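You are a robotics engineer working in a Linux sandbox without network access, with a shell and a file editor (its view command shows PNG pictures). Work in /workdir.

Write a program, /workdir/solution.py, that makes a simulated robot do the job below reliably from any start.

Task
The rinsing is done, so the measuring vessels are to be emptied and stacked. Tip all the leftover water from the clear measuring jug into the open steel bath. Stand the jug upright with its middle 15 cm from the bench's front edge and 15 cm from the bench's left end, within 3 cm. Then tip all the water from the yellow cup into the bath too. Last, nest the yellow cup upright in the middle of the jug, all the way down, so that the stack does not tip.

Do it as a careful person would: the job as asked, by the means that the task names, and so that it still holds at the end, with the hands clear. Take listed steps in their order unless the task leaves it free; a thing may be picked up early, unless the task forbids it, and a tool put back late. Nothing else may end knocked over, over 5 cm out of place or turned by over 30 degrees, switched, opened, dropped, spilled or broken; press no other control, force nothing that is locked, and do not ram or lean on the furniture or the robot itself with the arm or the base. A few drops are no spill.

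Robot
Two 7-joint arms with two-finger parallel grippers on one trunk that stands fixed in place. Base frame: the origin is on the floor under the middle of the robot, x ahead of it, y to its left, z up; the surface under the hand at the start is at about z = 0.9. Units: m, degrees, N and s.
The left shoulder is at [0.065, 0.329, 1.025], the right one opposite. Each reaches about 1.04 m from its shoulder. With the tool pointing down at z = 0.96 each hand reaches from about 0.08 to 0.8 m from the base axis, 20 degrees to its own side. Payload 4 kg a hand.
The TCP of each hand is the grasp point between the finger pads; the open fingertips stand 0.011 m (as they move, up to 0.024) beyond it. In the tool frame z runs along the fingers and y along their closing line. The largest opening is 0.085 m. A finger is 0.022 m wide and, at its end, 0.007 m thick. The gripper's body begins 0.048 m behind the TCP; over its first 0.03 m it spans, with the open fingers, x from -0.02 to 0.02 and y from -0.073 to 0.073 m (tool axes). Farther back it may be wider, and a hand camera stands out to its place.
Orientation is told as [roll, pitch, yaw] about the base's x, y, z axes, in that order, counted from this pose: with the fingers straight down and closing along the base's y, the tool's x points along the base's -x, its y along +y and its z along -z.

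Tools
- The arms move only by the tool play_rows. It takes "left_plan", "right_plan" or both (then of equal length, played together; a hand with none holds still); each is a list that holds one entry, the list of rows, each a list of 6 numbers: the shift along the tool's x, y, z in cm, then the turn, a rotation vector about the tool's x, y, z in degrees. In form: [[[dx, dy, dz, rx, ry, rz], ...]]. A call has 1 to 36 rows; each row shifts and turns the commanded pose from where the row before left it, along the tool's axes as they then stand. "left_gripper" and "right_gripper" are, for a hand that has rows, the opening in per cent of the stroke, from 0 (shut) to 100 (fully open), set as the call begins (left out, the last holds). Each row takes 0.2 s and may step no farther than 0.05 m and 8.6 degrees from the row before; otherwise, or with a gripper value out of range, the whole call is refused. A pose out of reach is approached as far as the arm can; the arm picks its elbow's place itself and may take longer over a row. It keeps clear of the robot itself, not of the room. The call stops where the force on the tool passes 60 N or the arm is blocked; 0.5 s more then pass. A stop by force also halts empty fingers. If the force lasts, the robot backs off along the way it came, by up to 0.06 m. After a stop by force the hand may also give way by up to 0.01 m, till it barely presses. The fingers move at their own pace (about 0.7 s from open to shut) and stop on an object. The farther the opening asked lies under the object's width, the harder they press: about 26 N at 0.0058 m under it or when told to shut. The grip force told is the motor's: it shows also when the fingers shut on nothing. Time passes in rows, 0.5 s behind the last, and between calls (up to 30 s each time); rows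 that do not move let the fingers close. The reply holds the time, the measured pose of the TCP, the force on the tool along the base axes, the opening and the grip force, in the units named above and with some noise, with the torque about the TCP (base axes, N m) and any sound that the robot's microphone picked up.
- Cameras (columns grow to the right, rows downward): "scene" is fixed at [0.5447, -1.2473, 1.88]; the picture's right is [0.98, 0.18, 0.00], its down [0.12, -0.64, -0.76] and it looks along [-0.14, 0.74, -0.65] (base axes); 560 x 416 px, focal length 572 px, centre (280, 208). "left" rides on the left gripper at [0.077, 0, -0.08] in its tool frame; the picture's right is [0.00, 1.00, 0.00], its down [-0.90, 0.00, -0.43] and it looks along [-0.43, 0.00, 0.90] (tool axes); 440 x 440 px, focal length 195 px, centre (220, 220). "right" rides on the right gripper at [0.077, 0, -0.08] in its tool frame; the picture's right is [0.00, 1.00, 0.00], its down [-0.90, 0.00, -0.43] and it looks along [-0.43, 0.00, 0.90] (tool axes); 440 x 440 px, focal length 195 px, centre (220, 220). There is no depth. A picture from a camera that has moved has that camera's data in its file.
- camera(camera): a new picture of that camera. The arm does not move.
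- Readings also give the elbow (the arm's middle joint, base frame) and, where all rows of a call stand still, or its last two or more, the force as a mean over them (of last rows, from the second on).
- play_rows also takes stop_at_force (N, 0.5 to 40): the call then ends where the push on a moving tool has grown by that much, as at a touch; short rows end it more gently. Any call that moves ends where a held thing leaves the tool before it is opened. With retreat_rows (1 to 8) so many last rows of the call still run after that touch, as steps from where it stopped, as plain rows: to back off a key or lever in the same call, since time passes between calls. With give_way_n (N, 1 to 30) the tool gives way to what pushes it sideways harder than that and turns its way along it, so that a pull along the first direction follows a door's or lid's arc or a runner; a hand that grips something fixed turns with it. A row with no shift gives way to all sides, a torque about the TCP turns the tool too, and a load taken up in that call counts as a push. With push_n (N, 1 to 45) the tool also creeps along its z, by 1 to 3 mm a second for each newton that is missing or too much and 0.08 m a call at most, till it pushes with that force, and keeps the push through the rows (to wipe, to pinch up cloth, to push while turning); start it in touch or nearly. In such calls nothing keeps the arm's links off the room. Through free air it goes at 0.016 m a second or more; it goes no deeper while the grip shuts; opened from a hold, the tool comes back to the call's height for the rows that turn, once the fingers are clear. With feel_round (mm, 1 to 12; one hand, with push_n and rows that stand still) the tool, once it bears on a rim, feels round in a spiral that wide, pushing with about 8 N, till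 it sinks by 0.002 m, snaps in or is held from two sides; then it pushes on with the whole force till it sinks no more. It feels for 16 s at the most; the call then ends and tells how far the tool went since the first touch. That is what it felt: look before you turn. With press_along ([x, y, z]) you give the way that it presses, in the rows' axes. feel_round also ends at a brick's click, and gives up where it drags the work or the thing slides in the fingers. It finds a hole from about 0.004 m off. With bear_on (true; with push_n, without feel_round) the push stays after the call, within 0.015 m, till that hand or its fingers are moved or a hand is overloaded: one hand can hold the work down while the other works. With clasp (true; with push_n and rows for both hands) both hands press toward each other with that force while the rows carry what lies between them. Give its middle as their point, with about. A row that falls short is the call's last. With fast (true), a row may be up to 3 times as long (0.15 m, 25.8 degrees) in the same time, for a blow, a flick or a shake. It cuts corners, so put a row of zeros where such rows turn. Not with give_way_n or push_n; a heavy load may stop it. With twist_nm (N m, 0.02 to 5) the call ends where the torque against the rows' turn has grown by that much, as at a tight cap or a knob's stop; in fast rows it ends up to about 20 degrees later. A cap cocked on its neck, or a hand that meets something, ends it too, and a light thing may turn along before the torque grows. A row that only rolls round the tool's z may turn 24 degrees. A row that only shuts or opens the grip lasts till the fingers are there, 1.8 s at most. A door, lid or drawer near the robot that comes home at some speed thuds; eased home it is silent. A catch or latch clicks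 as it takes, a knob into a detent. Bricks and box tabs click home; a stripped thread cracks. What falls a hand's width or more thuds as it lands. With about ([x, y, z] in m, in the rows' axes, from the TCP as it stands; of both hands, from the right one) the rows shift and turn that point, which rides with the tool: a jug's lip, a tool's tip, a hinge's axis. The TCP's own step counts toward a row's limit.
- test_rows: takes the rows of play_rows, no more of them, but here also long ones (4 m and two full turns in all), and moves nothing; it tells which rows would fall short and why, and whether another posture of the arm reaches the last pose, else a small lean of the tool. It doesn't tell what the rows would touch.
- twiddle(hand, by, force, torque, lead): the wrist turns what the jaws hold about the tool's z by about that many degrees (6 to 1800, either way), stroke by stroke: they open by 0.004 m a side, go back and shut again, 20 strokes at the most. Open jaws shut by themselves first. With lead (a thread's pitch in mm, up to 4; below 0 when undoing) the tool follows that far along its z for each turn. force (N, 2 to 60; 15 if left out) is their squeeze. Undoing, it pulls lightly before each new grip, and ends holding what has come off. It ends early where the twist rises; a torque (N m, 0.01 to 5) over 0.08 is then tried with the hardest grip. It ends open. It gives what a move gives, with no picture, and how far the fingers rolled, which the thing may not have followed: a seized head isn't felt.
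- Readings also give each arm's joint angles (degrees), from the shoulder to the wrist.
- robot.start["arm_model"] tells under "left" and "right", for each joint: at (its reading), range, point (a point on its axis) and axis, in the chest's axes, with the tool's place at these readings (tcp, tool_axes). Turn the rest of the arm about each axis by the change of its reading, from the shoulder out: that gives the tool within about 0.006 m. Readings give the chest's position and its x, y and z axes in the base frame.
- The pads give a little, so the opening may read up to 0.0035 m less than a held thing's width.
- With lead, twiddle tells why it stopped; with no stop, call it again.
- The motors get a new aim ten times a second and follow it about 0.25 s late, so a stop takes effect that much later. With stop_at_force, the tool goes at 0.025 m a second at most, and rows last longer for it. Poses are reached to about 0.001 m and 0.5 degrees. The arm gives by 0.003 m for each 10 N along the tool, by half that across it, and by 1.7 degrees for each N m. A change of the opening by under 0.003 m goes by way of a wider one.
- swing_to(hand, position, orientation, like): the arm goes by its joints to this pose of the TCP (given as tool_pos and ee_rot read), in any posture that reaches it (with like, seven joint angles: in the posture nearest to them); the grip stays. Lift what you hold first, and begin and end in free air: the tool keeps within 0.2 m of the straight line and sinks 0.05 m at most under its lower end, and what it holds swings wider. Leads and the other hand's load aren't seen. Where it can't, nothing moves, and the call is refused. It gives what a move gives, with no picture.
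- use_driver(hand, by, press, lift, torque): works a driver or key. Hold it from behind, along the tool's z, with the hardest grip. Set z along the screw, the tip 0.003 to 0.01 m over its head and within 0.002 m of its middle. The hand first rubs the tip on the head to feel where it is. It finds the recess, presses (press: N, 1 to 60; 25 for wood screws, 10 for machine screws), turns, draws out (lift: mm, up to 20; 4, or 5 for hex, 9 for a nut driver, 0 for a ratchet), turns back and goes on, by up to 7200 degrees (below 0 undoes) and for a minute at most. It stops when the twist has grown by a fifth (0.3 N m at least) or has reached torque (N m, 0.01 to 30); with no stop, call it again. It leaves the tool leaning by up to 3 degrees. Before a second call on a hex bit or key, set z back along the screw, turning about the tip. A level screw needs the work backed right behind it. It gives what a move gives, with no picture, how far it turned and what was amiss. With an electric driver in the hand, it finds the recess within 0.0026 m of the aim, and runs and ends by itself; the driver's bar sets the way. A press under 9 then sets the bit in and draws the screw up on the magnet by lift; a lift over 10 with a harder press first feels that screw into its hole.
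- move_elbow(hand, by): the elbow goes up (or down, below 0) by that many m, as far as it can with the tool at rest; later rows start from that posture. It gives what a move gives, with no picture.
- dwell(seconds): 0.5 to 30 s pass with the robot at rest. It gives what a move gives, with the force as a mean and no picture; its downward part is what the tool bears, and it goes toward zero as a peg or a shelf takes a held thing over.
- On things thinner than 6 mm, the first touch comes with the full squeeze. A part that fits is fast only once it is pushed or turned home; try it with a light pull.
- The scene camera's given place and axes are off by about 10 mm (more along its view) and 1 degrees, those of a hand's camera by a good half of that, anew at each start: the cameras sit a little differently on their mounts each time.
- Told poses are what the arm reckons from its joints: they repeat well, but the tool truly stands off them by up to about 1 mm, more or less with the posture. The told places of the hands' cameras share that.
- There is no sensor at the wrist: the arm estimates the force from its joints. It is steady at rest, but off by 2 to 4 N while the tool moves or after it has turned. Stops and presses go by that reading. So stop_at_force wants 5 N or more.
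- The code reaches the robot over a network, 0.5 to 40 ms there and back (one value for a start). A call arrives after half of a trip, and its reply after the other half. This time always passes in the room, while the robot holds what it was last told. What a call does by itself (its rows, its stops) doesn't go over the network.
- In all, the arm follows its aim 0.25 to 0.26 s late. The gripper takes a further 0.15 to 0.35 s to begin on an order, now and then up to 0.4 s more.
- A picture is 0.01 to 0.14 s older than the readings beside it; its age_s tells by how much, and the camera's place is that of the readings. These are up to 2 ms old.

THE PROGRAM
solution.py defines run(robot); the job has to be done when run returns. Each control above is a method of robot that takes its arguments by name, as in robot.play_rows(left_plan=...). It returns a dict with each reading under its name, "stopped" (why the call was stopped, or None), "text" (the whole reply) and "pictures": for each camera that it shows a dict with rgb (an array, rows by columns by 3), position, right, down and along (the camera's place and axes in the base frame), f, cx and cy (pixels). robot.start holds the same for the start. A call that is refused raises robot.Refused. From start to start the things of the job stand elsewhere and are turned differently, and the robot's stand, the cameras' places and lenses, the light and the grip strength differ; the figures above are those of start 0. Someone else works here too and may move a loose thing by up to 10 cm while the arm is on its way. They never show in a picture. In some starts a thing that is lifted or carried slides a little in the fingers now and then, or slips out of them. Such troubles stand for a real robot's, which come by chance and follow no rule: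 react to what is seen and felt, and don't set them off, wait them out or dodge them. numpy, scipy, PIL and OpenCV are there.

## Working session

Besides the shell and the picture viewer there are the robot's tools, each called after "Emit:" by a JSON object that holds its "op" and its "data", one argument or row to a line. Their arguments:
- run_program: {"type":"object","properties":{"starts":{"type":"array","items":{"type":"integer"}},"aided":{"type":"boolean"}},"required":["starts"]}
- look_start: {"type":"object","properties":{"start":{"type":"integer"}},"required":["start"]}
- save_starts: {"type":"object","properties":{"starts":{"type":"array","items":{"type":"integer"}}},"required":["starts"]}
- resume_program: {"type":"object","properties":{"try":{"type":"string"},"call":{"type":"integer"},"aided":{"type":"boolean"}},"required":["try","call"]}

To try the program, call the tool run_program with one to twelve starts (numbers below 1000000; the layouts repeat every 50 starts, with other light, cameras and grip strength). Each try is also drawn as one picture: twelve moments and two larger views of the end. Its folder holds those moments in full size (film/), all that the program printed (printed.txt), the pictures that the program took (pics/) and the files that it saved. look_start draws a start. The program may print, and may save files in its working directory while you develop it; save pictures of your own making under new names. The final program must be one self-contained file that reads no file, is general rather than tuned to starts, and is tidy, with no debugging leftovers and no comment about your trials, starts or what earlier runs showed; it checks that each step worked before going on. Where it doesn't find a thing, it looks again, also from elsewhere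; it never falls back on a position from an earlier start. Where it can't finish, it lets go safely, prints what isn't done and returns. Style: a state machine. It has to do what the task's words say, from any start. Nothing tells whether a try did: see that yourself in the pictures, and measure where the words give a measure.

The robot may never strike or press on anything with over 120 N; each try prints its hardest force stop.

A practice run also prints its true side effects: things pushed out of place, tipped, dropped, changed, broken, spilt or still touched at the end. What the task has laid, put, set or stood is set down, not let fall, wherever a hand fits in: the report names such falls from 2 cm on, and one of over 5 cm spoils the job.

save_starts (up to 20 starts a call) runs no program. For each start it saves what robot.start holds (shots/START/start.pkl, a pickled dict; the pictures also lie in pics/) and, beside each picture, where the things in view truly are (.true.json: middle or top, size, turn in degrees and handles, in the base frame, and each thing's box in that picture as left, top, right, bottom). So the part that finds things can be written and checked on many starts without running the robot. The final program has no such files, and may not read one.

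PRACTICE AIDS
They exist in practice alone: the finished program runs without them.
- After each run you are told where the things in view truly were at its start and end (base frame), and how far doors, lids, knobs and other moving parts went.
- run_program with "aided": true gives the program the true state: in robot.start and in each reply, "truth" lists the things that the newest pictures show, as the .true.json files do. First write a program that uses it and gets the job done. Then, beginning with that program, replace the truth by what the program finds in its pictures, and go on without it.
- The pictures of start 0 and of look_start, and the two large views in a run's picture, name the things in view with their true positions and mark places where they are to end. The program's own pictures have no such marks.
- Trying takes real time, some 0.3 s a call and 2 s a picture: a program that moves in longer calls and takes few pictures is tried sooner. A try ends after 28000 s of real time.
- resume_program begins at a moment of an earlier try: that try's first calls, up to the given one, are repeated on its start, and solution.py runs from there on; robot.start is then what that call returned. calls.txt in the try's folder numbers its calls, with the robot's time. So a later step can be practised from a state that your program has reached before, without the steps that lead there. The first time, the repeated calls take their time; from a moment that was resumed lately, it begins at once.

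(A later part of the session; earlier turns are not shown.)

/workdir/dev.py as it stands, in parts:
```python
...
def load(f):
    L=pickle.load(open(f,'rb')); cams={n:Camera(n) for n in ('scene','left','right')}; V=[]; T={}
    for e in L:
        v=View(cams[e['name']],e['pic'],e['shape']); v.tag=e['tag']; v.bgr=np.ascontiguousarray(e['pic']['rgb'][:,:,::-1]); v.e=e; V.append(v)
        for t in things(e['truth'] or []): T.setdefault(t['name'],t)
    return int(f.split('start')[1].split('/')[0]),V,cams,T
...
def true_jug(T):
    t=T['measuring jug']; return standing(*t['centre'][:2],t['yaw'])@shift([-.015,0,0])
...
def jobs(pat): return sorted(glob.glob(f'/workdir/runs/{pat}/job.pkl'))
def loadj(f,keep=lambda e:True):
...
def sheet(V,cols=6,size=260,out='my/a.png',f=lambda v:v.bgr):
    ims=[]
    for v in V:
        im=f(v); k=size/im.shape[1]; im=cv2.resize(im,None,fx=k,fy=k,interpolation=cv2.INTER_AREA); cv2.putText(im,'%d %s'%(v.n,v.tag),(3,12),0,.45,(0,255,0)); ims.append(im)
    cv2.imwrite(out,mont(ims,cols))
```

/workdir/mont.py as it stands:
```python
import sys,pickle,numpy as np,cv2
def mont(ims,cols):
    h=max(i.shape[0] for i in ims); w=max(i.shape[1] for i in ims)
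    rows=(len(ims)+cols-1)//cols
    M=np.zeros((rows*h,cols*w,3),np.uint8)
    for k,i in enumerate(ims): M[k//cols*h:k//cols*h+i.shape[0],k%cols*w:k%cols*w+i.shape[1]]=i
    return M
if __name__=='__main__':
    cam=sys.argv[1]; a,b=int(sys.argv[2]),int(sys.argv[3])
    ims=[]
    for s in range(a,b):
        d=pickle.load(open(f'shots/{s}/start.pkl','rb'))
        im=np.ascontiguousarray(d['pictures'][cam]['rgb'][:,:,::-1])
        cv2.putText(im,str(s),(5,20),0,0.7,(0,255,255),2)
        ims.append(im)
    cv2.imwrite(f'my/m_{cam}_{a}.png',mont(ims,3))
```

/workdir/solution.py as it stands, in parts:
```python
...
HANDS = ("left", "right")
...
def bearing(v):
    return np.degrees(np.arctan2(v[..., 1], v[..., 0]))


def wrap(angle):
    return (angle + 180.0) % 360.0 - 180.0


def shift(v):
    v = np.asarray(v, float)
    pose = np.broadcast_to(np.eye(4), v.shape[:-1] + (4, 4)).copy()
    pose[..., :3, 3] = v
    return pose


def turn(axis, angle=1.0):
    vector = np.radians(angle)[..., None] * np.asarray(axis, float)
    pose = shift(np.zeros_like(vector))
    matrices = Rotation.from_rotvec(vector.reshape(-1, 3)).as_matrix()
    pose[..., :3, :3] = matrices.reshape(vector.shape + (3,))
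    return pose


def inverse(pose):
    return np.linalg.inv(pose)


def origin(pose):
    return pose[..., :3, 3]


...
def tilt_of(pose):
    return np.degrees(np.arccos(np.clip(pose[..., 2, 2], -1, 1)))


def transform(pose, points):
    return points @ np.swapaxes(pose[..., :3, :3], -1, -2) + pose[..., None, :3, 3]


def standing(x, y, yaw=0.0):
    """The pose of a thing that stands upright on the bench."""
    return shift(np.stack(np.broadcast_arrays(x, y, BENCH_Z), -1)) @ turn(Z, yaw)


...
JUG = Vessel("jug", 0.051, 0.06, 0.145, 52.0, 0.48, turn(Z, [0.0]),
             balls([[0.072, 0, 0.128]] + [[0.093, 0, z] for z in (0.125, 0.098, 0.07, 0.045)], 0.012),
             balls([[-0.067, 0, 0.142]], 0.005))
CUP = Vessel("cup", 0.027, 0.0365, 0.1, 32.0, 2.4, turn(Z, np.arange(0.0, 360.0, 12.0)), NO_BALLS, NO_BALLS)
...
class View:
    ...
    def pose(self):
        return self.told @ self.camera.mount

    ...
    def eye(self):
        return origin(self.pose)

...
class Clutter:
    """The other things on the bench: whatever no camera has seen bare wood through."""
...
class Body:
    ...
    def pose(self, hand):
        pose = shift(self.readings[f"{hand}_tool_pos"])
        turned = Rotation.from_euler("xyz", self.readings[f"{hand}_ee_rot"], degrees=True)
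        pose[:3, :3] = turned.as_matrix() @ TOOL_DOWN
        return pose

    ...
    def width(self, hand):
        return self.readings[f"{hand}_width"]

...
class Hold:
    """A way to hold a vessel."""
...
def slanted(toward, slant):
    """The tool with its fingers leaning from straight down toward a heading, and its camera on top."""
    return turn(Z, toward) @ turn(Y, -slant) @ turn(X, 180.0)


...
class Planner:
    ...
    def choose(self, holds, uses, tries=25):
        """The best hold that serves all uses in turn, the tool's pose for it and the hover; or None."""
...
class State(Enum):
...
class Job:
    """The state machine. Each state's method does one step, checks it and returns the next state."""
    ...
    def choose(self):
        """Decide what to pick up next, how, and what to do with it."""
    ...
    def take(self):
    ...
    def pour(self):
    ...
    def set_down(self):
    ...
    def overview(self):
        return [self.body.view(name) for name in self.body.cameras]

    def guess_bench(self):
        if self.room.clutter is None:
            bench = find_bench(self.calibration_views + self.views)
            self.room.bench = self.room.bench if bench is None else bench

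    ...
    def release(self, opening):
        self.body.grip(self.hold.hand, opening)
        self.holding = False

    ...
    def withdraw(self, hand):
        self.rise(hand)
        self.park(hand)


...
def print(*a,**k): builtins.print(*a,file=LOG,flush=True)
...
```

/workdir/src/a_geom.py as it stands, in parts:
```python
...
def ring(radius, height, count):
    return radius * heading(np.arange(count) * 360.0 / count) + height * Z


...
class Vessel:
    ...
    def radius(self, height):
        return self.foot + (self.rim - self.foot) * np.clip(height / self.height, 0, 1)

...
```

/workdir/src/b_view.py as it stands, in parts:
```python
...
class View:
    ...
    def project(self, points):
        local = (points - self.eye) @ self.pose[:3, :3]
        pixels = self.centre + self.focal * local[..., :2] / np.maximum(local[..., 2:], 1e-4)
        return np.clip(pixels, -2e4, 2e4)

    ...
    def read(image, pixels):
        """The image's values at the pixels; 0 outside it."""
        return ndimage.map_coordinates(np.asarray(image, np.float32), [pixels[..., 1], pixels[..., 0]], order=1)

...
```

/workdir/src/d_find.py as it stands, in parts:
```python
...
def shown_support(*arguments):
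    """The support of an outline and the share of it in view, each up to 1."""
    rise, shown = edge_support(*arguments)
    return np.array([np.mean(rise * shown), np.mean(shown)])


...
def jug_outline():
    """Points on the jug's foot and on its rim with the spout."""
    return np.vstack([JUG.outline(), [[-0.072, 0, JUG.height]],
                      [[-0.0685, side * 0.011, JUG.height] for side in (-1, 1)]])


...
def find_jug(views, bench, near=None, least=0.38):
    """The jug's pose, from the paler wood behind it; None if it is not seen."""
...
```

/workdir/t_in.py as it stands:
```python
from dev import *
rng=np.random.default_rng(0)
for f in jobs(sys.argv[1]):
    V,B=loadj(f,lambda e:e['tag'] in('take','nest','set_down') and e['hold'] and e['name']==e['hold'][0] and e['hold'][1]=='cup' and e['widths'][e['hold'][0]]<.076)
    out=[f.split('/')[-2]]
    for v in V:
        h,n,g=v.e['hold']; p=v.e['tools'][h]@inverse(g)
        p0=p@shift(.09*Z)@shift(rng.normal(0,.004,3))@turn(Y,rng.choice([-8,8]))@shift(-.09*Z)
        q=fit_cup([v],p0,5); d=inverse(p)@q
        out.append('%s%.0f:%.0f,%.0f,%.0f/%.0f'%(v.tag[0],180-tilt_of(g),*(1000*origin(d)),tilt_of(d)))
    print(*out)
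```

View /workdir/runs/013_start31/film.png

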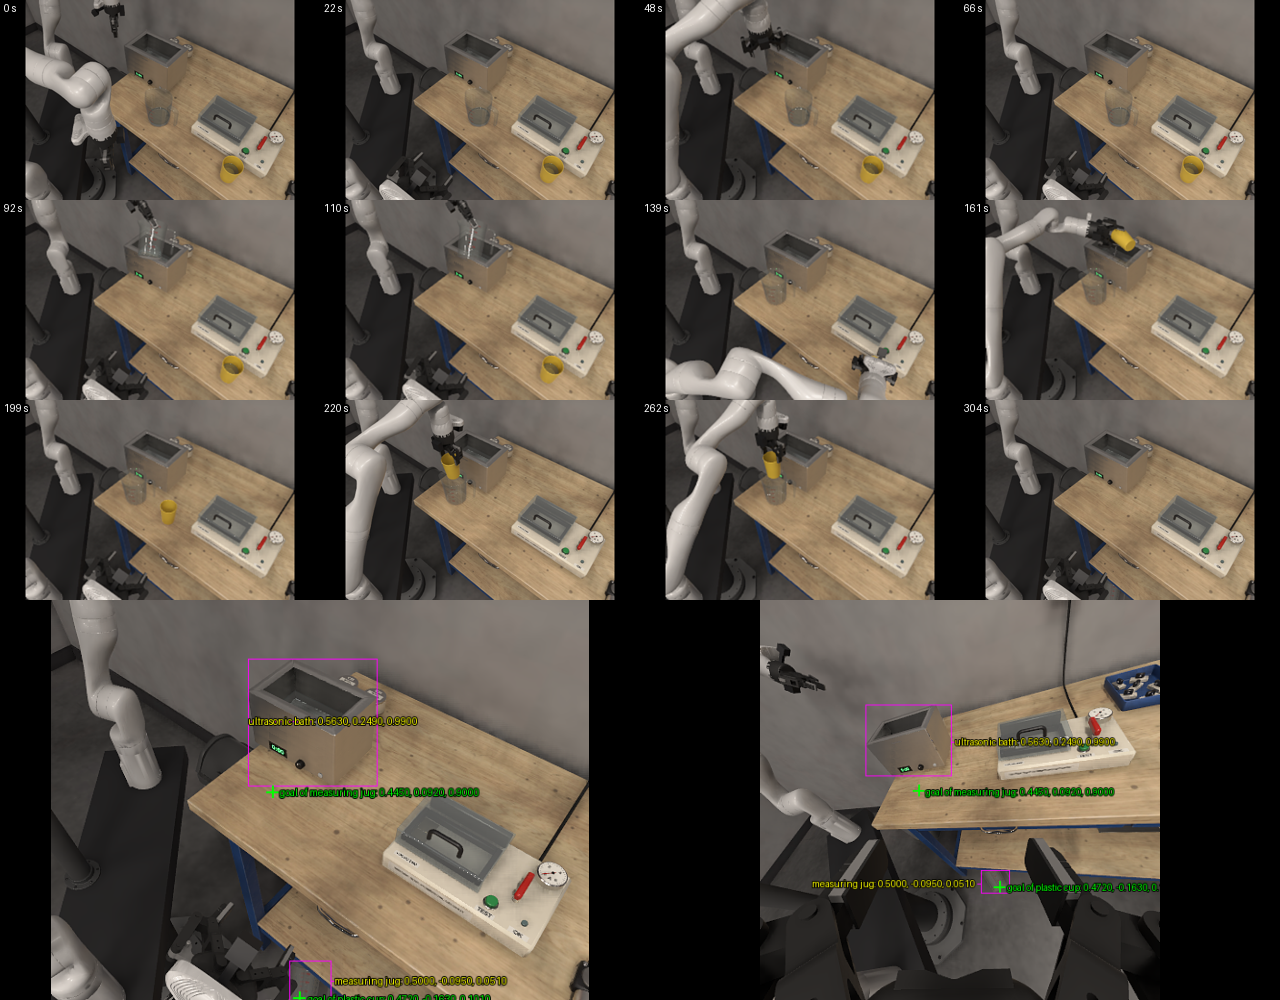

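```bash
cd /workdir && grep -A12 '== let_go' runs/013_start31/dev.txt | cut -c1-150; echo; grep -B8 -A16 'held thing left the tool)' runs/013_start32/dev.txt | cut -c1-170; for s in 30 32 33 34; do echo $s; grep -A22 '== nest' runs/013_start$s/dev.txt | grep -v cam| grep -A7 TOUCH| cut -c1-100; done
```

```text
== let_go
   108 play_ r t288 [0.4504, 0.0828, 1.1695] F [-1.6, -0.9, -0.7] w 0.0721  
   109 play_ r t295 [0.4522, 0.0834, 1.0217] F [1.4, 0.8, 0.1] w 0.0721 stopped in row 33 (right hand): TOUCH 
      TRUE plastic cup [0.452, 0.082, 0.967] -79.0 tilt 0 
   110 play_ r t296 [0.4523, 0.0834, 1.0213] F [2.1, 0.8, -0.5] w 0.0836  
      TRUE measuring jug [0.466, 0.078, 0.973] -17.0 tilt 0 
      TRUE plastic cup [0.454, 0.081, 0.954] -81.0 tilt 0 
   111 play_ r t299 [0.3429, -0.0327, 1.1806] F [2.7, 0.1, -1.1] w 0.0836  
      TRUE measuring jug [0.357, -0.038, 1.132] -17.0 tilt 0 
      TRUE plastic cup [0.345, -0.035, 1.114] -81.0 tilt 0 
   112 swing r t304 [0.4388, -0.4396, 1.2469] F [0.5, 2.5, 4.0] w 0.0847  {'heard': 'thud, thud'}
      TRUE measuring jug [0.5, -0.095, 0.051] -11.0 tilt 86 
      TRUE plastic cup [0.546, 0.092, 0.033] 161.0 tilt 85 

   38 play_ l t104 [0.8964, 0.2706, 1.2137] F [-1.1, -1.0, -4.0] w 0.0056  
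      TRUE measuring jug [0.958, 0.225, 1.148] 21.0 tilt 67 
   39 dwell l t107 [0.8964, 0.2704, 1.2138] F [-1.0, -0.4, -4.1] w 0.0056  
   40 play_ l t111 [0.9244, 0.1669, 1.2674] F [0.3, -0.9, -3.1] w 0.0032  
      TRUE measuring jug [0.971, 0.165, 1.167] 23.0 tilt 39 
== set_down
   42 play_ l t117 [0.4986, 0.1043, 1.1128] F [0.0, -1.5, -1.0] w 0.0 stopped in row 25 (left hand): the held thing left the tool; the commanded pose is now the measured 
      TRUE measuring jug [0.529, 0.061, 0.974] 7.0 tilt 1 
SET_DOWN: the left hand did not arrive (stopped in row 25 (left hand): the held thing left the tool)
== recover
   43 play_ l t119 [0.5, 0.1051, 1.1125] F [0.1, -1.0, -0.8] w 0.0319  
      TRUE measuring jug [0.533, 0.062, 0.972] 7.0 tilt 0 
   44 play_ l t120 [0.4999, 0.1054, 1.1807] F [0.6, -0.5, -0.8] w 0.0319  
   45 swing l t125 [0.4025, 0.4919, 1.2804] F [1.0, -0.4, 0.2] w 0.0319  
== inspect
   46 cam scene
   47 cam left
   48 cam right
== choose
   hold left jug a-103 s40 at [0.5183 0.0648] goal [0.4821 0.1287] 1.5s
== take
   49 swing l t134 [0.5092, 0.0075, 1.1805] F [0.6, -0.1, -1.3] w 0.0319  
   50 play_ l t136 [0.5093, 0.0078, 1.1803] F [0.4, 0.2, -1.2] w 0.0319  
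   51 play_ l t137 [0.5093, 0.0074, 1.0805] F [0.3, -1.2, -0.2] w 0.0319  
   52 cam left
30
   91 play_ l t230 [0.4475, 0.0928, 1.02] F [-0.4, 0.0, -0.8] w 0.072 stopped in row 19 (left hand):
      TRUE plastic cup [0.448, 0.094, 0.965] 67.0 tilt 1 
   93 play_ l t230 [0.4473, 0.0929, 1.0225] F [-0.9, -0.2, -1.7] w 0.072  
   94 play_ l t232 [0.4472, 0.093, 1.0229] F [-0.3, -1.4, -1.1] w 0.0768  
      TRUE plastic cup [0.454, 0.099, 0.954] 67.0 tilt 0 
   95 play_ l t234 [0.4472, 0.0926, 1.0486] F [-0.2, 0.1, -0.4] w 0.0768  
   96 play_ l t236 [0.4474, 0.0932, 1.1791] F [-0.1, -1.0, 0.1] w 0.0768  
   98 swing l t241 [0.399, 0.4901, 1.2823] F [-4.4, -3.7, 1.1] w 0.0768  
32
   116 play_ l t292 [0.4761, 0.1335, 1.0207] F [0.3, 0.8, -0.1] w 0.0727 stopped in row 18 (left han
      TRUE plastic cup [0.476, 0.134, 0.966] -130.0 tilt 1 
   118 play_ l t293 [0.4756, 0.133, 1.0236] F [0.5, 0.7, -0.6] w 0.0727  
      TRUE plastic cup [0.475, 0.133, 0.969] -130.0 tilt 0 
   119 play_ l t295 [0.4756, 0.133, 1.0236] F [0.8, 1.0, 0.0] w 0.0772  
      TRUE measuring jug [0.487, 0.126, 0.972] -32.0 tilt 0 
      TRUE plastic cup [0.479, 0.142, 0.954] -129.0 tilt 0 
   120 play_ l t297 [0.4756, 0.1339, 1.0493] F [-0.4, 0.3, -0.2] w 0.0772  
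33
   91 play_ l t226 [0.3008, 0.3802, 1.0203] F [-0.6, 0.6, -2.0] w 0.0723 stopped in row 19 (left han
      TRUE plastic cup [0.299, 0.38, 0.965] 117.0 tilt 0 
   93 play_ l t227 [0.2997, 0.3799, 1.0238] F [-0.3, 0.6, -1.5] w 0.0723  
      TRUE plastic cup [0.298, 0.379, 0.969] 117.0 tilt 0 
   94 play_ l t228 [0.2998, 0.3799, 1.0238] F [-0.7, 0.2, -1.4] w 0.0767  
      TRUE plastic cup [0.293, 0.372, 0.954] 114.0 tilt 0 
   95 play_ l t231 [0.3009, 0.3798, 1.0479] F [0.3, 0.8, -1.6] w 0.0767  
   96 play_ l t233 [0.3011, 0.3801, 1.1791] F [0.2, -0.4, -0.7] w 0.0767  
34
   119 play_ r t285 [0.474, 0.064, 1.0203] F [0.0, 0.0, 0.1] w 0.0724 stopped in row 20 (right hand)
      TRUE plastic cup [0.475, 0.064, 0.966] -109.0 tilt 0 
   121 play_ r t286 [0.4736, 0.0642, 1.0231] F [1.0, 0.8, -0.9] w 0.0724  
      TRUE plastic cup [0.475, 0.064, 0.969] -109.0 tilt 0 
   122 play_ r t287 [0.4737, 0.0641, 1.0231] F [1.3, 1.2, -0.1] w 0.0768  
      TRUE plastic cup [0.477, 0.07, 0.954] -106.0 tilt 0 
   123 play_ r t290 [0.4737, 0.064, 1.0486] F [1.9, 0.6, -0.8] w 0.0768  
   124 play_ r t292 [0.4746, 0.0647, 1.1793] F [-0.7, 0.3, -0.1] w 0.0768  
```

```bash
cd /workdir && python t_in.py '013*' | sed 's/ s[0-9]*:[^ ]*//'; grep -v 'cam \|swing\|play_' runs/013_start28/dev.txt | cut -c1-100 | head -60
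```

```text
013_start14 n0:-0,-1,-1/0 n0:-1,-2,-1/0
013_start23 n0:1,1,-1/2 n0:2,0,-0/1
013_start25 n0:1,-4,5/2 n0:2,-4,9/2 s0:2,-4,9/2 n0:0,-3,2/1 n0:0,-3,3/1
013_start26 n0:1,-0,1/0 n0:1,-1,1/1
013_start27 n0:-0,1,-2/0 n0:-0,1,-3/0
013_start28 n0:1,2,0/1 n0:1,1,1/1
013_start29 n0:2,1,0/1 n0:1,1,0/0
013_start30 n0:2,2,0/0 n0:1,2,0/0
013_start31 n0:0,-2,-1/2 n0:-10,-2,-3/5
013_start32 n0:1,2,1/1 n0:1,2,0/1
013_start33 n0:0,1,-0/0 n0:0,1,-1/0
013_start34 n0:1,-1,-0/1 n0:-6,-5,-2/4
      TRUE measuring jug [0.652, -0.16, 0.972] -45.0 tilt 0 
      TRUE ultrasonic bath [0.761, 0.09, 0.99] 119.0 tilt 0 
      TRUE plastic cup [0.851, -0.433, 0.95] -132.0 tilt 0 
== survey
== inspect
== choose
   hold left jug a-85 s40 at [ 0.6416 -0.1488] goal [0.4822 0.0568] 1.8s
== take
TAKE: the jug is not seen where it was
== recover
== inspect
== choose
   hold left jug a120 s40 at [ 0.6417 -0.1456] goal [0.4822 0.0568] 1.5s
== take
TAKE: the jug is not seen where it was
== recover
== inspect
== choose
   hold left jug a-103 s40 at [ 0.6407 -0.1456] goal [0.4822 0.0568] 1.6s
== take
      TRUE measuring jug [0.65, -0.162, 1.007] -47.0 tilt 1 
== pour
      TRUE measuring jug [0.778, -0.013, 1.186] 15.0 tilt 51 
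      TRUE measuring jug [0.776, 0.024, 1.174] -5.0 tilt 103 
      TRUE measuring jug [0.776, 0.031, 1.181] -7.0 tilt 109 
   59 dwell l t153 [0.7666, 0.1089, 1.2169] F [-1.5, -0.2, -2.0] w 0.0073  
      TRUE measuring jug [0.776, -0.013, 1.185] 15.0 tilt 51 
== set_down
      TRUE measuring jug [0.492, 0.052, 1.007] -12.0 tilt 1 
      TRUE measuring jug [0.492, 0.052, 0.974] -12.0 tilt 1 
== inspect
== choose
   hold right cup a180 s52 at [ 0.8494 -0.435 ] goal [0.4822 0.0568] 1.0s
== take
      TRUE plastic cup [0.851, -0.434, 0.984] -132.0 tilt 0 
== pour
      TRUE plastic cup [0.798, 0.032, 1.161] -64.0 tilt 32 
      TRUE plastic cup [0.793, 0.036, 1.157] -100.0 tilt 86 
      TRUE plastic cup [0.784, 0.051, 1.187] 129.0 tilt 110 
   85 dwell r t219 [0.7661, 0.0716, 1.1795] F [-5.3, 3.0, -4.6] w 0.0707  
      TRUE plastic cup [0.796, 0.031, 1.159] -64.0 tilt 32 
== set_down
      TRUE plastic cup [0.627, 0.298, 0.985] -81.0 tilt 0 
      TRUE plastic cup [0.628, 0.299, 0.95] -81.0 tilt 0 
== inspect
INSPECT: no standing cup is seen
== survey
== inspect
== choose
   hold left cup a0 s0 at [0.6271 0.2988] goal [0.4822 0.0568] 0.3s
== take
      TRUE plastic cup [0.627, 0.299, 0.984] -81.0 tilt 0 
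== nest
      TRUE plastic cup [0.48, 0.054, 1.111] -114.0 tilt 0 
      TRUE plastic cup [0.481, 0.054, 0.989] -114.0 tilt 0 
      TRUE plastic cup [0.481, 0.054, 0.966] -114.0 tilt 0 
      TRUE plastic cup [0.48, 0.055, 0.969] -114.0 tilt 0 
      TRUE plastic cup [0.481, 0.053, 0.954] -113.0 tilt 0 
== check_stack
== inspect
```

```bash
cd /workdir && grep -m1 -A22 'hold' runs/013_start32/dev.txt | grep -v 'cam '| cut -c1-110; grep -m1 -A75 'hold' runs/013_start25/dev.txt | grep -v 'cam \|swing'| cut -c1-100 | head -48; grep -m1 grasp_force -r runs/013_start32/*.txt | head -3; ls runs/013_start32 runs/013_start32/film
```

```text
   hold left jug a-103 s40 at [ 0.5076 -0.0403] goal [0.4821 0.1287] 2.3s
== take
   25 swing l t79 [0.4583, -0.0722, 1.1796] F [-0.1, -0.8, -1.5] w 0.0852  
   26 play_ l t80 [0.4587, -0.0718, 1.1797] F [0.1, -0.9, -1.5] w 0.0319  
   27 play_ l t82 [0.4596, -0.0709, 1.0812] F [-0.7, -0.9, -0.1] w 0.0319  
   29 play_ l t85 [0.462, -0.0732, 1.0325] F [-0.9, -1.7, 0.4] w 0.0319  
   30 play_ l t86 [0.4621, -0.0732, 1.0327] F [-0.3, -1.0, 0.9] w 0.0076  
   31 play_ l t88 [0.4597, -0.0733, 1.0663] F [0.4, -1.1, 0.0] w 0.0072  
      TRUE measuring jug [0.519, -0.063, 0.996] -51.0 tilt 4 
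== pour
      TRUE measuring jug [0.524, -0.064, 1.0] -53.0 tilt 5 
   33 play_ l t94 [0.9234, 0.1651, 1.2725] F [-1.7, -0.8, -4.0] w 0.0032  
      TRUE measuring jug [0.972, 0.138, 1.175] 6.0 tilt 49 
   37 play_ l t102 [0.899, 0.2628, 1.215] F [-1.3, -1.4, -4.9] w 0.0053  
      TRUE measuring jug [0.961, 0.215, 1.148] 19.0 tilt 68 
   38 play_ l t104 [0.8964, 0.2706, 1.2137] F [-1.1, -1.0, -4.0] w 0.0056  
      TRUE measuring jug [0.958, 0.225, 1.148] 21.0 tilt 67 
   39 dwell l t107 [0.8964, 0.2704, 1.2138] F [-1.0, -0.4, -4.1] w 0.0056  
   40 play_ l t111 [0.9244, 0.1669, 1.2674] F [0.3, -0.9, -3.1] w 0.0032  
   hold left jug a-120 s40 at [ 0.533  -0.0579] goal [0.5168 0.0926] 2.0s
== take
   26 play_ l t81 [0.4767, -0.0721, 1.1797] F [1.1, 4.7, -0.5] w 0.0324  
   27 play_ l t83 [0.4768, -0.0712, 1.0818] F [1.2, 3.6, 1.7] w 0.0324  
   29 play_ l t86 [0.478, -0.073, 1.0323] F [0.7, 0.0, 2.0] w 0.0324  
   30 play_ l t89 [0.4774, -0.073, 1.0325] F [-0.7, -0.4, 0.9] w 0.0076  
      TRUE measuring jug [0.542, -0.072, 0.974] -46.0 tilt 1 
   31 play_ l t90 [0.4765, -0.0723, 1.0676] F [0.0, -1.0, -4.5] w 0.0076  
      TRUE measuring jug [0.541, -0.071, 1.008] -46.0 tilt 1 
== pour
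   33 play_ l t96 [0.808, 0.0147, 1.2713] F [0.1, 2.5, -0.7] w 0.0076  
      TRUE measuring jug [0.834, 0.004, 1.189] 13.0 tilt 51 
   37 play_ l t104 [0.8091, 0.1174, 1.218] F [0.5, 1.5, 1.7] w 0.0068  
      TRUE measuring jug [0.839, 0.045, 1.176] -2.0 tilt 105 
   38 play_ l t106 [0.8087, 0.1271, 1.2165] F [0.4, 0.7, 3.0] w 0.0068  
      TRUE measuring jug [0.839, 0.052, 1.18] -4.0 tilt 109 
   39 dwell l t108 [0.8089, 0.1267, 1.2169] F [1.2, 1.6, 2.1] w 0.0068  
   40 play_ l t113 [0.8084, 0.0165, 1.2708] F [0.8, 1.6, 0.0] w 0.0068  
      TRUE measuring jug [0.838, 0.007, 1.188] 16.0 tilt 51 
== set_down
   42 play_ l t118 [0.4864, 0.0401, 1.068] F [-0.3, 0.7, -2.1] w 0.0056  
      TRUE measuring jug [0.535, 0.087, 1.009] 7.0 tilt 6 
   43 play_ l t124 [0.4865, 0.0396, 1.0371] F [0.4, -1.1, 1.5] w 0.0056 stopped in row 25 (left hand
      TRUE measuring jug [0.535, 0.088, 0.979] 8.0 tilt 6 
   44 play_ l t126 [0.4864, 0.0409, 1.0374] F [0.7, -0.3, -0.6] w 0.032  
      TRUE measuring jug [0.538, 0.084, 0.972] 4.0 tilt 0 
   45 play_ l t128 [0.4859, 0.0417, 1.18] F [-0.7, -0.1, 0.5] w 0.032  
== inspect
== choose
   hold right jug a-66 s40 at [0.5244 0.0868] goal [0.5168 0.0926] 0.6s
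== take
   51 play_ r t143 [0.5497, 0.0346, 1.18] F [-1.6, 2.4, -1.9] w 0.0324  
   52 play_ r t145 [0.5498, 0.035, 1.0805] F [-2.2, 3.6, -1.4] w 0.0324  
TAKE: the jug is not seen where it was
== recover
   54 play_ r t146 [0.5501, 0.0348, 1.0813] F [-2.6, 3.7, -1.7] w 0.0324  
   55 play_ r t149 [0.4214, -0.0604, 1.1792] F [-0.9, 3.2, -0.6] w 0.0324  
== inspect
== choose
   hold right jug a120 s40 at [0.5241 0.0866] goal [0.5168 0.0926] 0.6s
== take
   61 play_ r t165 [0.4954, 0.1365, 1.1797] F [-2.3, 2.3, -1.6] w 0.0324  
   62 play_ r t166 [0.4949, 0.1378, 1.0806] F [-1.9, 3.4, -1.9] w 0.0324  
   64 play_ r t169 [0.4963, 0.1333, 1.0328] F [-2.1, -0.6, 1.0] w 0.0324  
   65 play_ r t171 [0.4963, 0.1332, 1.0328] F [-1.3, -0.8, 0.8] w 0.0076  
   66 play_ r t172 [0.4952, 0.1341, 1.0685] F [-1.8, -2.1, -2.4] w 0.0076  
      TRUE measuring jug [0.538, 0.087, 1.009] 5.0 tilt 1 
== set_down
runs/013_start32:
calls.txt
dev.txt
film
film.png
job.pkl
pics
printed.txt
solution.py

runs/013_start32/film:
00_0s.png
01_30s.png
02_55s.png
03_85s.png
04_103s.png
05_134s.png
06_150s.png
07_189s.png
08_217s.png
09_263s.png
10_282s.png
11_305s.png
```

```bash
cd /workdir && cat > t_v.py <<'E'
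from dev import *
ns=eval(sys.argv[2]); V,B=loadj(jobs(sys.argv[1])[0],lambda e:e['n'] in ns)
sheet(V,int(sys.argv[3]),int(sys.argv[4]))
E
grep -n 'cam ' runs/013_start32/dev.txt | awk '{printf "%s%s ",$2,substr($4,1,1)}'; python t_v.py 013_start32 '(28,34,35,36,46,47,48,52)' 4 380
```

```text
5s 6l 7r 9l 11l 13l 16r 18r 20r 22s 23l 24r 28l 34s 35l 36r 46s 47l 48r 52l 58s 59l 60r 71s 72l 73r 77l 79l 85s 86l 87r 95l 99s 100l 101r 105l 107l 112s 113r 114l 117l 122l 124s 125l 126r 127s 128l 129r 
```

View /workdir/my/a.png

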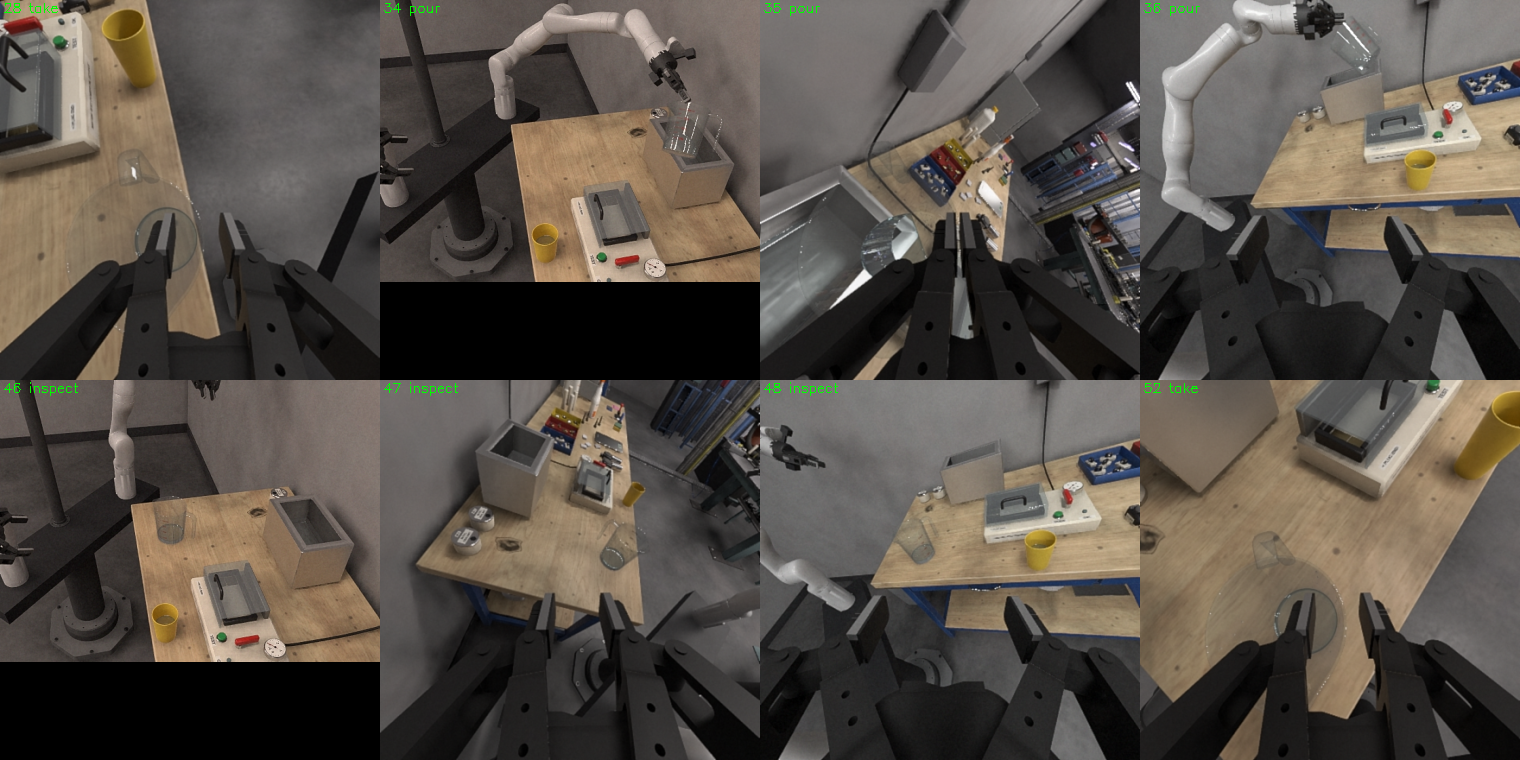

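```bash
cd /workdir && cat > x2.py <<'E'

import traceback
np.set_printoptions(precision=4,suppress=True,linewidth=170)
LOG=open('dev.txt','w')
class Spy:
    def __init__(s,r): s.r=r; s.start=r.start; s.Refused=r.Refused; s.T={}; s.job=None; s.out=[]; s.see(r.start)
    def see(s,r):
        t=r.get('truth') or []
        for t in (t['things'] if isinstance(t,dict) else t): s.T[t['name']]=t
    def __getattr__(s,name):
        def call(**kw):
            r=getattr(s.r,name)(**kw); s.see(r); j=s.job
            if name in('play_rows',) and j.hold is not None and s.on:
                j.body.readings=r; h=j.hold; p=j.body.pose(h.hand)@inverse(h.grasp); t=s.T['measuring jug']; w=j.body.width(h.hand)
                o=transform(inverse(p),np.array([t['centre']]))[0]-[.015,0,.0725]
                if np.linalg.norm(o)<.04 or w<.015: s.out.append('w%.1f:%.0f,%.0f,%.0f/%.0f%s'%(1000*w,*(1000*o),t['tilt']-tilt_of(p),'!'*bool(r['stopped'])))
            return r
        return call
def pinches(slant,depth,angles=(48,66,85,103,120),twisty=True):
    for hand, angle, side, way in product(HANDS, angles, (-1, 1), (-90, 90)):
        grasp = turn(Z, side * angle) @ shift([0.058, 0, JUG.height - .012]) @ turn(Y, 4.0) @ shift((.012-depth)*Z) @ slanted(way, slant)
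        lips = tuple(lip for lip in (180, -side * 130, -side * 100, -side * 70) if (135 if twisty else 181)>abs(wrap(lip - side * angle)) > 80)
        if lips: yield Hold(hand, JUG, grasp, 0.04, (0.001, 0.016), lips, 0)
def run(robot):
    spy=Spy(robot); spy.on=False; job=spy.job=Job(spy); room=job.room; T=spy.T
    job.guess_bench()
    for h in HANDS: job.withdraw(h)
    job.overview(); job.overview=lambda:[]; job.correction=lambda *a:np.eye(4)
    globals()['find_bath']=lambda *a:None
    B=room.bench; cl=Clutter(B); loc=transform(inverse(B),cl.floor); H=.135*((np.abs(loc[...,0]-.65)<.135)&(np.abs(loc[...,1]-.25)<.095))
    solid=cl.levels[:,None,None]<H; cl.distance=.01*(ndimage.distance_transform_edt(~solid)-ndimage.distance_transform_edt(solid)); room.clutter=cl
    t=T['ultrasonic bath']; room.bath=standing(*t['centre'][:2],t['yaw']); room.places[CUP]=standing(*T['plastic cup']['centre'][:2])
    P=job.planner
    for cfg in CFG:
        t=T['measuring jug']; room.places[JUG]=standing(*t['centre'][:2],t['yaw'])@shift([-.015,0,0])
        if t['tilt']>20 or abs(t['centre'][2]-.972)>.01: break
        job.agenda=[(State.POUR,P.pours),(State.SET_DOWN,P.stands)]
        c=P.choose(list(pinches(*cfg)),[P.pours,P.stands])
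        if c is None: print(cfg,'no plan',file=LOG); continue
        job.hold,job.aim,job.hover=c; spy.out=[]; spy.on=True
        try: job.take(); job.pour(); job.set_down()
        except Trouble as e:
            spy.out.append(str(e)[:60]); job.release(.04); job.withdraw(job.hold.hand)
        print(cfg,job.hold.hand[0],'a%.0f'%bearing(origin(job.hold.grasp)),*spy.out,file=LOG,flush=True)
E
(cat src/*.py x2.py; echo "CFG=[(40,.020),(40,.026),(28,.028),(20,.034),(28,.015),(40,.012),(40,.001),(28,.002)]") > solution.py
```

```text
(no output)
```

Emit:
{"op": "run_program", "data": {
  "starts": [29,32],
  "aided": true
}}

```text
start 29: the program ran to its end; ended at 547 s after 151 calls; force stops 0; side effects: none; picture: runs/014_start29/film.png
truly, at the start (base frame, m): measuring jug middle [0.565, -0.055, 0.972], turned -45.0 degrees; ultrasonic bath middle [0.884, 0.156, 0.99], turned -104.0 degrees; plastic cup middle [0.712, -0.023, 0.95], turned 154.0 degrees; sealant tin middle [0.74, 0.457, 0.925], turned -45.0 degrees
truly, at the end (base frame, m): measuring jug middle [0.381, 0.122, 0.972], turned -88.0 degrees; ultrasonic bath middle [0.884, 0.156, 0.99], turned -104.0 degrees; fitting bench top top [1.329, -0.509, 0.9], turned -45.0 degrees; plastic cup middle [0.712, -0.023, 0.95], turned 154.0 degrees
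truly, parts that move: tester lid turns from 0 (shut) to 100 (open) degrees: -0 at the start, -0 to -0 on the way, -0 at the end; ultrasonic bath timer knob turns from 0 (shut) to 270 (open) degrees: 0 at the start, 0 to 0 on the way, 0 at the end; green test button slides from 0 (shut) to 4 (open) mm: -0 at the start, -0 to -0 on the way, -0 at the end; left fitting bench drawer slides from 0 (shut) to 465 (open) mm: 0 at the start, 0 to 0 on the way, 0 at the end; tester power switch turns from 0 (shut) to 90 (open) degrees: 0 at the start, 0 to 0 on the way, 0 at the end

start 32: the program ran to its end; ended at 498 s after 151 calls; force stops 0; side effects: none; picture: runs/014_start32/film.png
truly, at the start (base frame, m): measuring jug middle [0.518, -0.053, 0.972], turned -45.0 degrees; ultrasonic bath middle [0.964, 0.22, 0.99], turned 135.0 degrees; plastic cup middle [0.751, -0.296, 0.95], turned -62.0 degrees
truly, at the end (base frame, m): measuring jug middle [0.469, 0.077, 0.972], turned -89.0 degrees; ultrasonic bath middle [0.964, 0.22, 0.99], turned 135.0 degrees; fitting bench top top [1.365, -0.474, 0.9], turned -45.0 degrees; plastic cup middle [0.751, -0.296, 0.95], turned -62.0 degrees
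truly, parts that move: tester lid turns from 0 (shut) to 100 (open) degrees: -0 at the start, -0 to -0 on the way, -0 at the end; left fitting bench drawer slides from 0 (shut) to 465 (open) mm: 0 at the start, 0 to 0 on the way, 0 at the end
```

```bash
cd /workdir && cat runs/014*/dev.txt
```

```text
(40, 0.02) l a-48 w40.0:1,-1,1/-0 w10.0:-1,-4,2/1 w9.6:-1,-5,1/1 w9.6:-1,-4,1/0 w9.6:0,-4,1/1 w9.6:-0,-5,0/-0 w9.6:-1,-4,2/0 w9.6:-1,-4,-0/2 w9.6:-1,-5,0/2! w40.0:-0,-4,-1/-0
(40, 0.026) l a-48 w40.0:1,-3,1/1 w11.6:-2,-7,0/2 w11.6:-2,-6,1/2 w11.6:-2,-6,-0/1 w11.6:-2,-7,0/1 w11.6:-2,-7,0/1 w11.6:-2,-6,0/1 w11.6:-1,-7,1/2 w11.6:-2,-6,0/2! w40.0:0,-7,-1/-0
(28, 0.028) l a-48 w40.0:0,-1,-0/-0 w8.8:-1,-4,1/1 w8.8:-2,-3,1/1 w8.8:-1,-4,1/-1 w8.8:-1,-4,0/-0 w8.8:-1,-4,0/0 w8.8:-1,-5,1/-0 w8.8:-2,-4,0/1 w8.8:-2,-4,0/1! w40.0:-3,-4,0/-0
(20, 0.034) l a-48 w40.0:0,-1,-0/-0 w7.5:-1,-3,1/1 w7.5:-1,-3,1/1 w7.5:0,-3,1/-1 w7.5:-0,-4,1/-1 w7.5:-1,-3,0/-0 w7.5:-0,-3,1/-1 w7.5:-1,-3,1/1 w7.5:-1,-3,0/1! w40.0:-2,-2,-1/-0
(28, 0.015) l a-48 w40.0:-1,-2,-1/-0 w6.8:1,-1,1/1 w6.8:1,-1,1/1 w6.8:2,-1,1/-1 w6.8:2,-1,1/-1 w6.8:2,-1,1/-1 w6.8:1,-1,1/-1 w6.8:2,-1,1/-0 w6.8:1,-1,1/1! w40.0:1,-1,1/-0
(40, 0.012) l a-48 w40.0:-1,-1,-0/-0 w8.1:0,-3,0/1 w8.1:1,-2,-0/1 w8.1:-0,-2,-1/-1 w8.1:1,-2,-0/-0 w8.1:1,-2,0/-1 w8.1:1,-2,-0/-1 w8.1:1,-2,0/1 w8.1:0,-2,0/1! w40.4:0,-3,-1/-0
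(40, 0.001) r a-48 w40.0:-1,-0,-36/-0 w40.0:-0,-0,-1/-0 w6.4:4,1,0/1 w6.4:4,1,-0/1 w6.4:4,1,1/-1 w6.4:4,1,0/-1 w6.4:4,2,-0/-1 w6.4:3,1,1/-1 w6.4:4,1,0/1 w6.4:3,1,0/1! w40.0:2,1,-1/-0
(28, 0.002) l a-48 w40.4:-1,0,-39/-0 w40.4:-0,-0,-1/-0 w6.0:3,1,0/1 w6.0:3,1,0/1 w6.0:3,1,-0/-1 w6.0:3,1,0/-1 w6.0:3,1,-0/-1 w6.0:3,0,1/-1 w6.0:3,1,-0/2 w6.0:3,1,-0/1! w40.0:1,1,-1/-0
(40, 0.02) l a-103 w40.4:-0,-0,-1/-0 w10.3:-5,-2,1/1 w10.3:-4,-4,-1/1 w7.9:-3,-2,-7/-2 w7.9:-3,-3,-7/-1 w7.9:-2,-2,-7/-2 w7.6:-2,-3,-6/-1 w7.6:-1,-3,-7/1 w7.6:-1,-3,-7/1! w40.4:-3,-2,-8/-0
(40, 0.026) l a-103 w40.4:-3,-2,1/1 w12.4:-6,-2,2/3 w12.4:-6,-2,3/3 w11.5:-3,-2,2/1 w11.2:-3,-2,3/2 w11.2:-3,-2,3/1 w11.2:-3,-2,3/2 w7.6:5,-5,3/11 w7.6:6,-5,4/11! w40.4:15,-23,-4/2
(28, 0.028) l a-48 w40.4:-0,-1,-0/-0 w8.9:-1,-4,0/1 w13.9:6,-10,-12/15 w6.0:8,5,-1/6 w6.0:7,5,-1/6 w6.0:7,5,-1/6 w6.0:8,5,-1/7 w5.6:11,8,1/13 w5.6:11,8,1/12! w40.0:31,-0,-10/-0
(20, 0.034) l a-66 w40.0:0,-0,-0/-0 w7.2:-2,-2,1/0 w7.2:-1,-2,1/1 w7.2:-1,-2,1/-0 w6.5:3,-0,3/5 w6.5:2,0,3/4 w6.5:3,-1,4/4 w6.5:2,-0,4/5 w6.5:3,0,3/5! w40.0:10,-3,-2/-0
(28, 0.015) l a-48 w40.0:-0,-0,-0/-0 w6.7:2,-1,1/1 w6.7:2,-1,0/1 w6.7:2,-1,1/-1 w6.7:2,-1,0/-1 w6.7:2,-0,0/-1 w6.7:2,-0,1/-1 w5.6:6,3,-7/5 w5.6:6,3,-7/5! w40.0:10,5,-12/-0
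(40, 0.012) l a-48 w40.0:-1,-0,-1/-0 w7.9:1,-2,-0/1 w7.9:1,-2,-0/1 w6.5:5,1,-3/1 w6.5:4,2,-3/1 w6.5:5,2,-2/1 w6.5:5,1,-3/1 w6.5:6,3,-5/4 w6.5:6,3,-6/4! w40.0:9,4,-10/-0
(40, 0.001) l a-48 w40.0:0,-0,-36/-0 w40.0:1,-1,-1/-0 w6.5:4,2,1/0 w6.5:4,2,1/1 w6.0:3,2,-3/-1 w5.6:2,2,-6/-3 w5.6:1,2,-5/-3 w4.3:-2,1,-8/-6 w3.2:-6,-9,-16/12 w2.9:-6,-9,-16/12! w40.0:-19,-20,-23/-0
(28, 0.002) l a-48 w40.0:1,0,-39/-0 w40.0:0,0,-1/-0 w6.0:4,1,0/1 w6.0:4,1,0/1 w6.0:3,2,0/-1 w6.0:1,-1,0/-2 w6.0:1,-0,-0/-3 w6.0:1,-1,0/-2 w6.0:1,-1,0/2 w6.0:1,-1,-0/2! w40.0:-0,-2,-2/-0
```

```bash
cd /workdir && cat > t_rel.py <<'E'
from dev import *
import re
for f in jobs(sys.argv[1]):
    d=pickle.load(open(f,'rb')); E=[e for e in d['log'] if e['tag']=='nest']
    if not E: continue
    e=E[-1]; tool=e['tools'][e['hold'][0]]
    L=open(f.replace('job.pkl','dev.txt')).read().split('== nest')[-1].split('\n'); cups=[]; ws=[]
    for l in L:
        if 'TRUE plastic' in l: cups.append(np.array(eval(l[l.index('['):l.index(']')+1])))
        m=re.search(r' w ([0-9.]+)',l)
        if m: ws.append(float(m[1]))
    k=[i for i,c in enumerate(cups) if c[2]<.956]
    if k: k=k[0]; print(f.split('/')[-2][:3],f.split('start')[1][:2],'drop %.0f'%(1000*(cups[k-1][2]-.954)),(1000*(cups[k]-cups[k-1])@E[0]['tools'][e['hold'][0]][:3,:2]).round(),ws[0],ws[-1],end=' | ')
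E
python t_rel.py '0[01][0139]*'
```

```text
Traceback (most recent call last):
  File "/workdir/t_rel.py", line 7, in <module>
    L=open(f.replace('job.pkl','dev.txt')).read().split('== nest')[-1].split('\n'); cups=[]; ws=[]
      ~~~~^^^^^^^^^^^^^^^^^^^^^^^^^^^^^^^^
FileNotFoundError: [Errno 2] No such file or directory: '/workdir/runs/009_start0/dev.txt'
```

```bash
cd /workdir && python t_rel.py '01[013]*'
```

```text
010 1/ drop 10 [-1. -3.] 0.0728 0.0815 | 010 10 drop 10 [-0. -3.] 0.072 0.0808 | 010 11 drop 12 [ 2. -2.] 0.0736 0.0812 | 010 2/ drop 8 [ 1. -6.] 0.0732 0.0813 | 010 3/ drop 8 [ 0. -1.] 0.0732 0.0808 | 010 4/ drop 9 [ 0. -0.] 0.0721 0.0812 | 010 6/ drop 10 [-1.  2.] 0.0736 0.0812 | 010 7/ drop 12 [-0.  2.] 0.0736 0.0815 | 010 9/ drop 9 [-1. -1.] 0.0736 0.0816 | 011 12 drop 11 [-0. -1.] 0.0735 0.0813 | 011 13 drop 12 [-1. -1.] 0.0729 0.0815 | 011 14 drop 10 [-1.  0.] 0.0728 0.0848 | 011 15 drop 12 [-0.  0.] 0.0727 0.0815 | 011 16 drop 13 [-0. -1.] 0.0737 0.0812 | 011 17 drop 13 [-1. -3.] 0.0729 0.0813 | 011 18 drop 11 [-1. -0.] 0.0723 0.0809 | 011 19 drop 12 [-2. -0.] 0.0732 0.0815 | 011 20 drop 12 [-1.  0.] 0.0728 0.0813 | 011 21 drop 10 [-1. -1.] 0.0734 0.0813 | 011 22 drop 12 [-1. -4.] 0.0736 0.0813 | 011 24 drop 14 [-1. -1.] 0.0723 0.0809 | 013 14 drop 13 [-0.  0.] 0.0728 0.0775 | 013 23 drop 15 [-2. -1.] 0.0733 0.0777 | 013 25 drop 17 [-2.  3.] 0.072 0.0768 | 013 26 drop 15 [-0.  0.] 0.0732 0.0775 | 013 27 drop 12 [ 0. -1.] 0.072 0.0768 | 013 28 drop 15 [2. 1.] 0.0721 0.0767 | 013 29 drop 15 [-1. -1.] 0.0728 0.0776 | 013 30 drop 11 [ 2. -8.] 0.072 0.0768 | 013 31 drop 13 [-1.  2.] 0.0728 0.0847 | 013 32 drop 15 [ -0. -10.] 0.0727 0.0772 | 013 33 drop 15 [-6.  6.] 0.0723 0.0767 | 013 34 drop 15 [ 4. -3.] 0.0733 0.0768 | 
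```

```bash
cd /workdir && cat > t_v2.py <<'E'
from dev import *
VV=[]
for s,ns in ((31,(92,)),(34,(120,)),(25,(53,)),(28,(28,38))):
    V,B=loadj(jobs('013_start%d'%s)[0],lambda e:e['n'] in ns); VV+=V
    for v in V:
        if v.tag=='take':
            p=true_jug(v.T); q=find_jug([v],B,p,least=0.0); 
            sup=lambda pose:shown_support(v, v.warmth, transform(pose, jug_outline()), 0.06)+shown_support(v, v.warmth, transform(pose, ring(JUG.radius(.008), .008, 48)), 0.12)
            print(s,v.n,None if q is None else (origin(q)-origin(p),sup(q)),sup(p))
            for x in v.project(transform(p,jug_outline()))[::4]: cv2.circle(v.bgr,tuple(np.int32(x)),1,(0,0,255),-1)
sheet(VV,3,440)
E
python t_v2.py
```

```text
25 53 (array([-0.0079,  0.1213,  0.    ]), array([0.4562, 1.575 ])) [0.4013 1.0875]
28 28 (array([0.0003, 0.0023, 0.    ]), array([1.1206, 1.2875])) [0.8873 1.2125]
28 38 (array([-0.0003,  0.0006,  0.    ]), array([1.1238, 1.3625])) [1.0885 1.3625]
```

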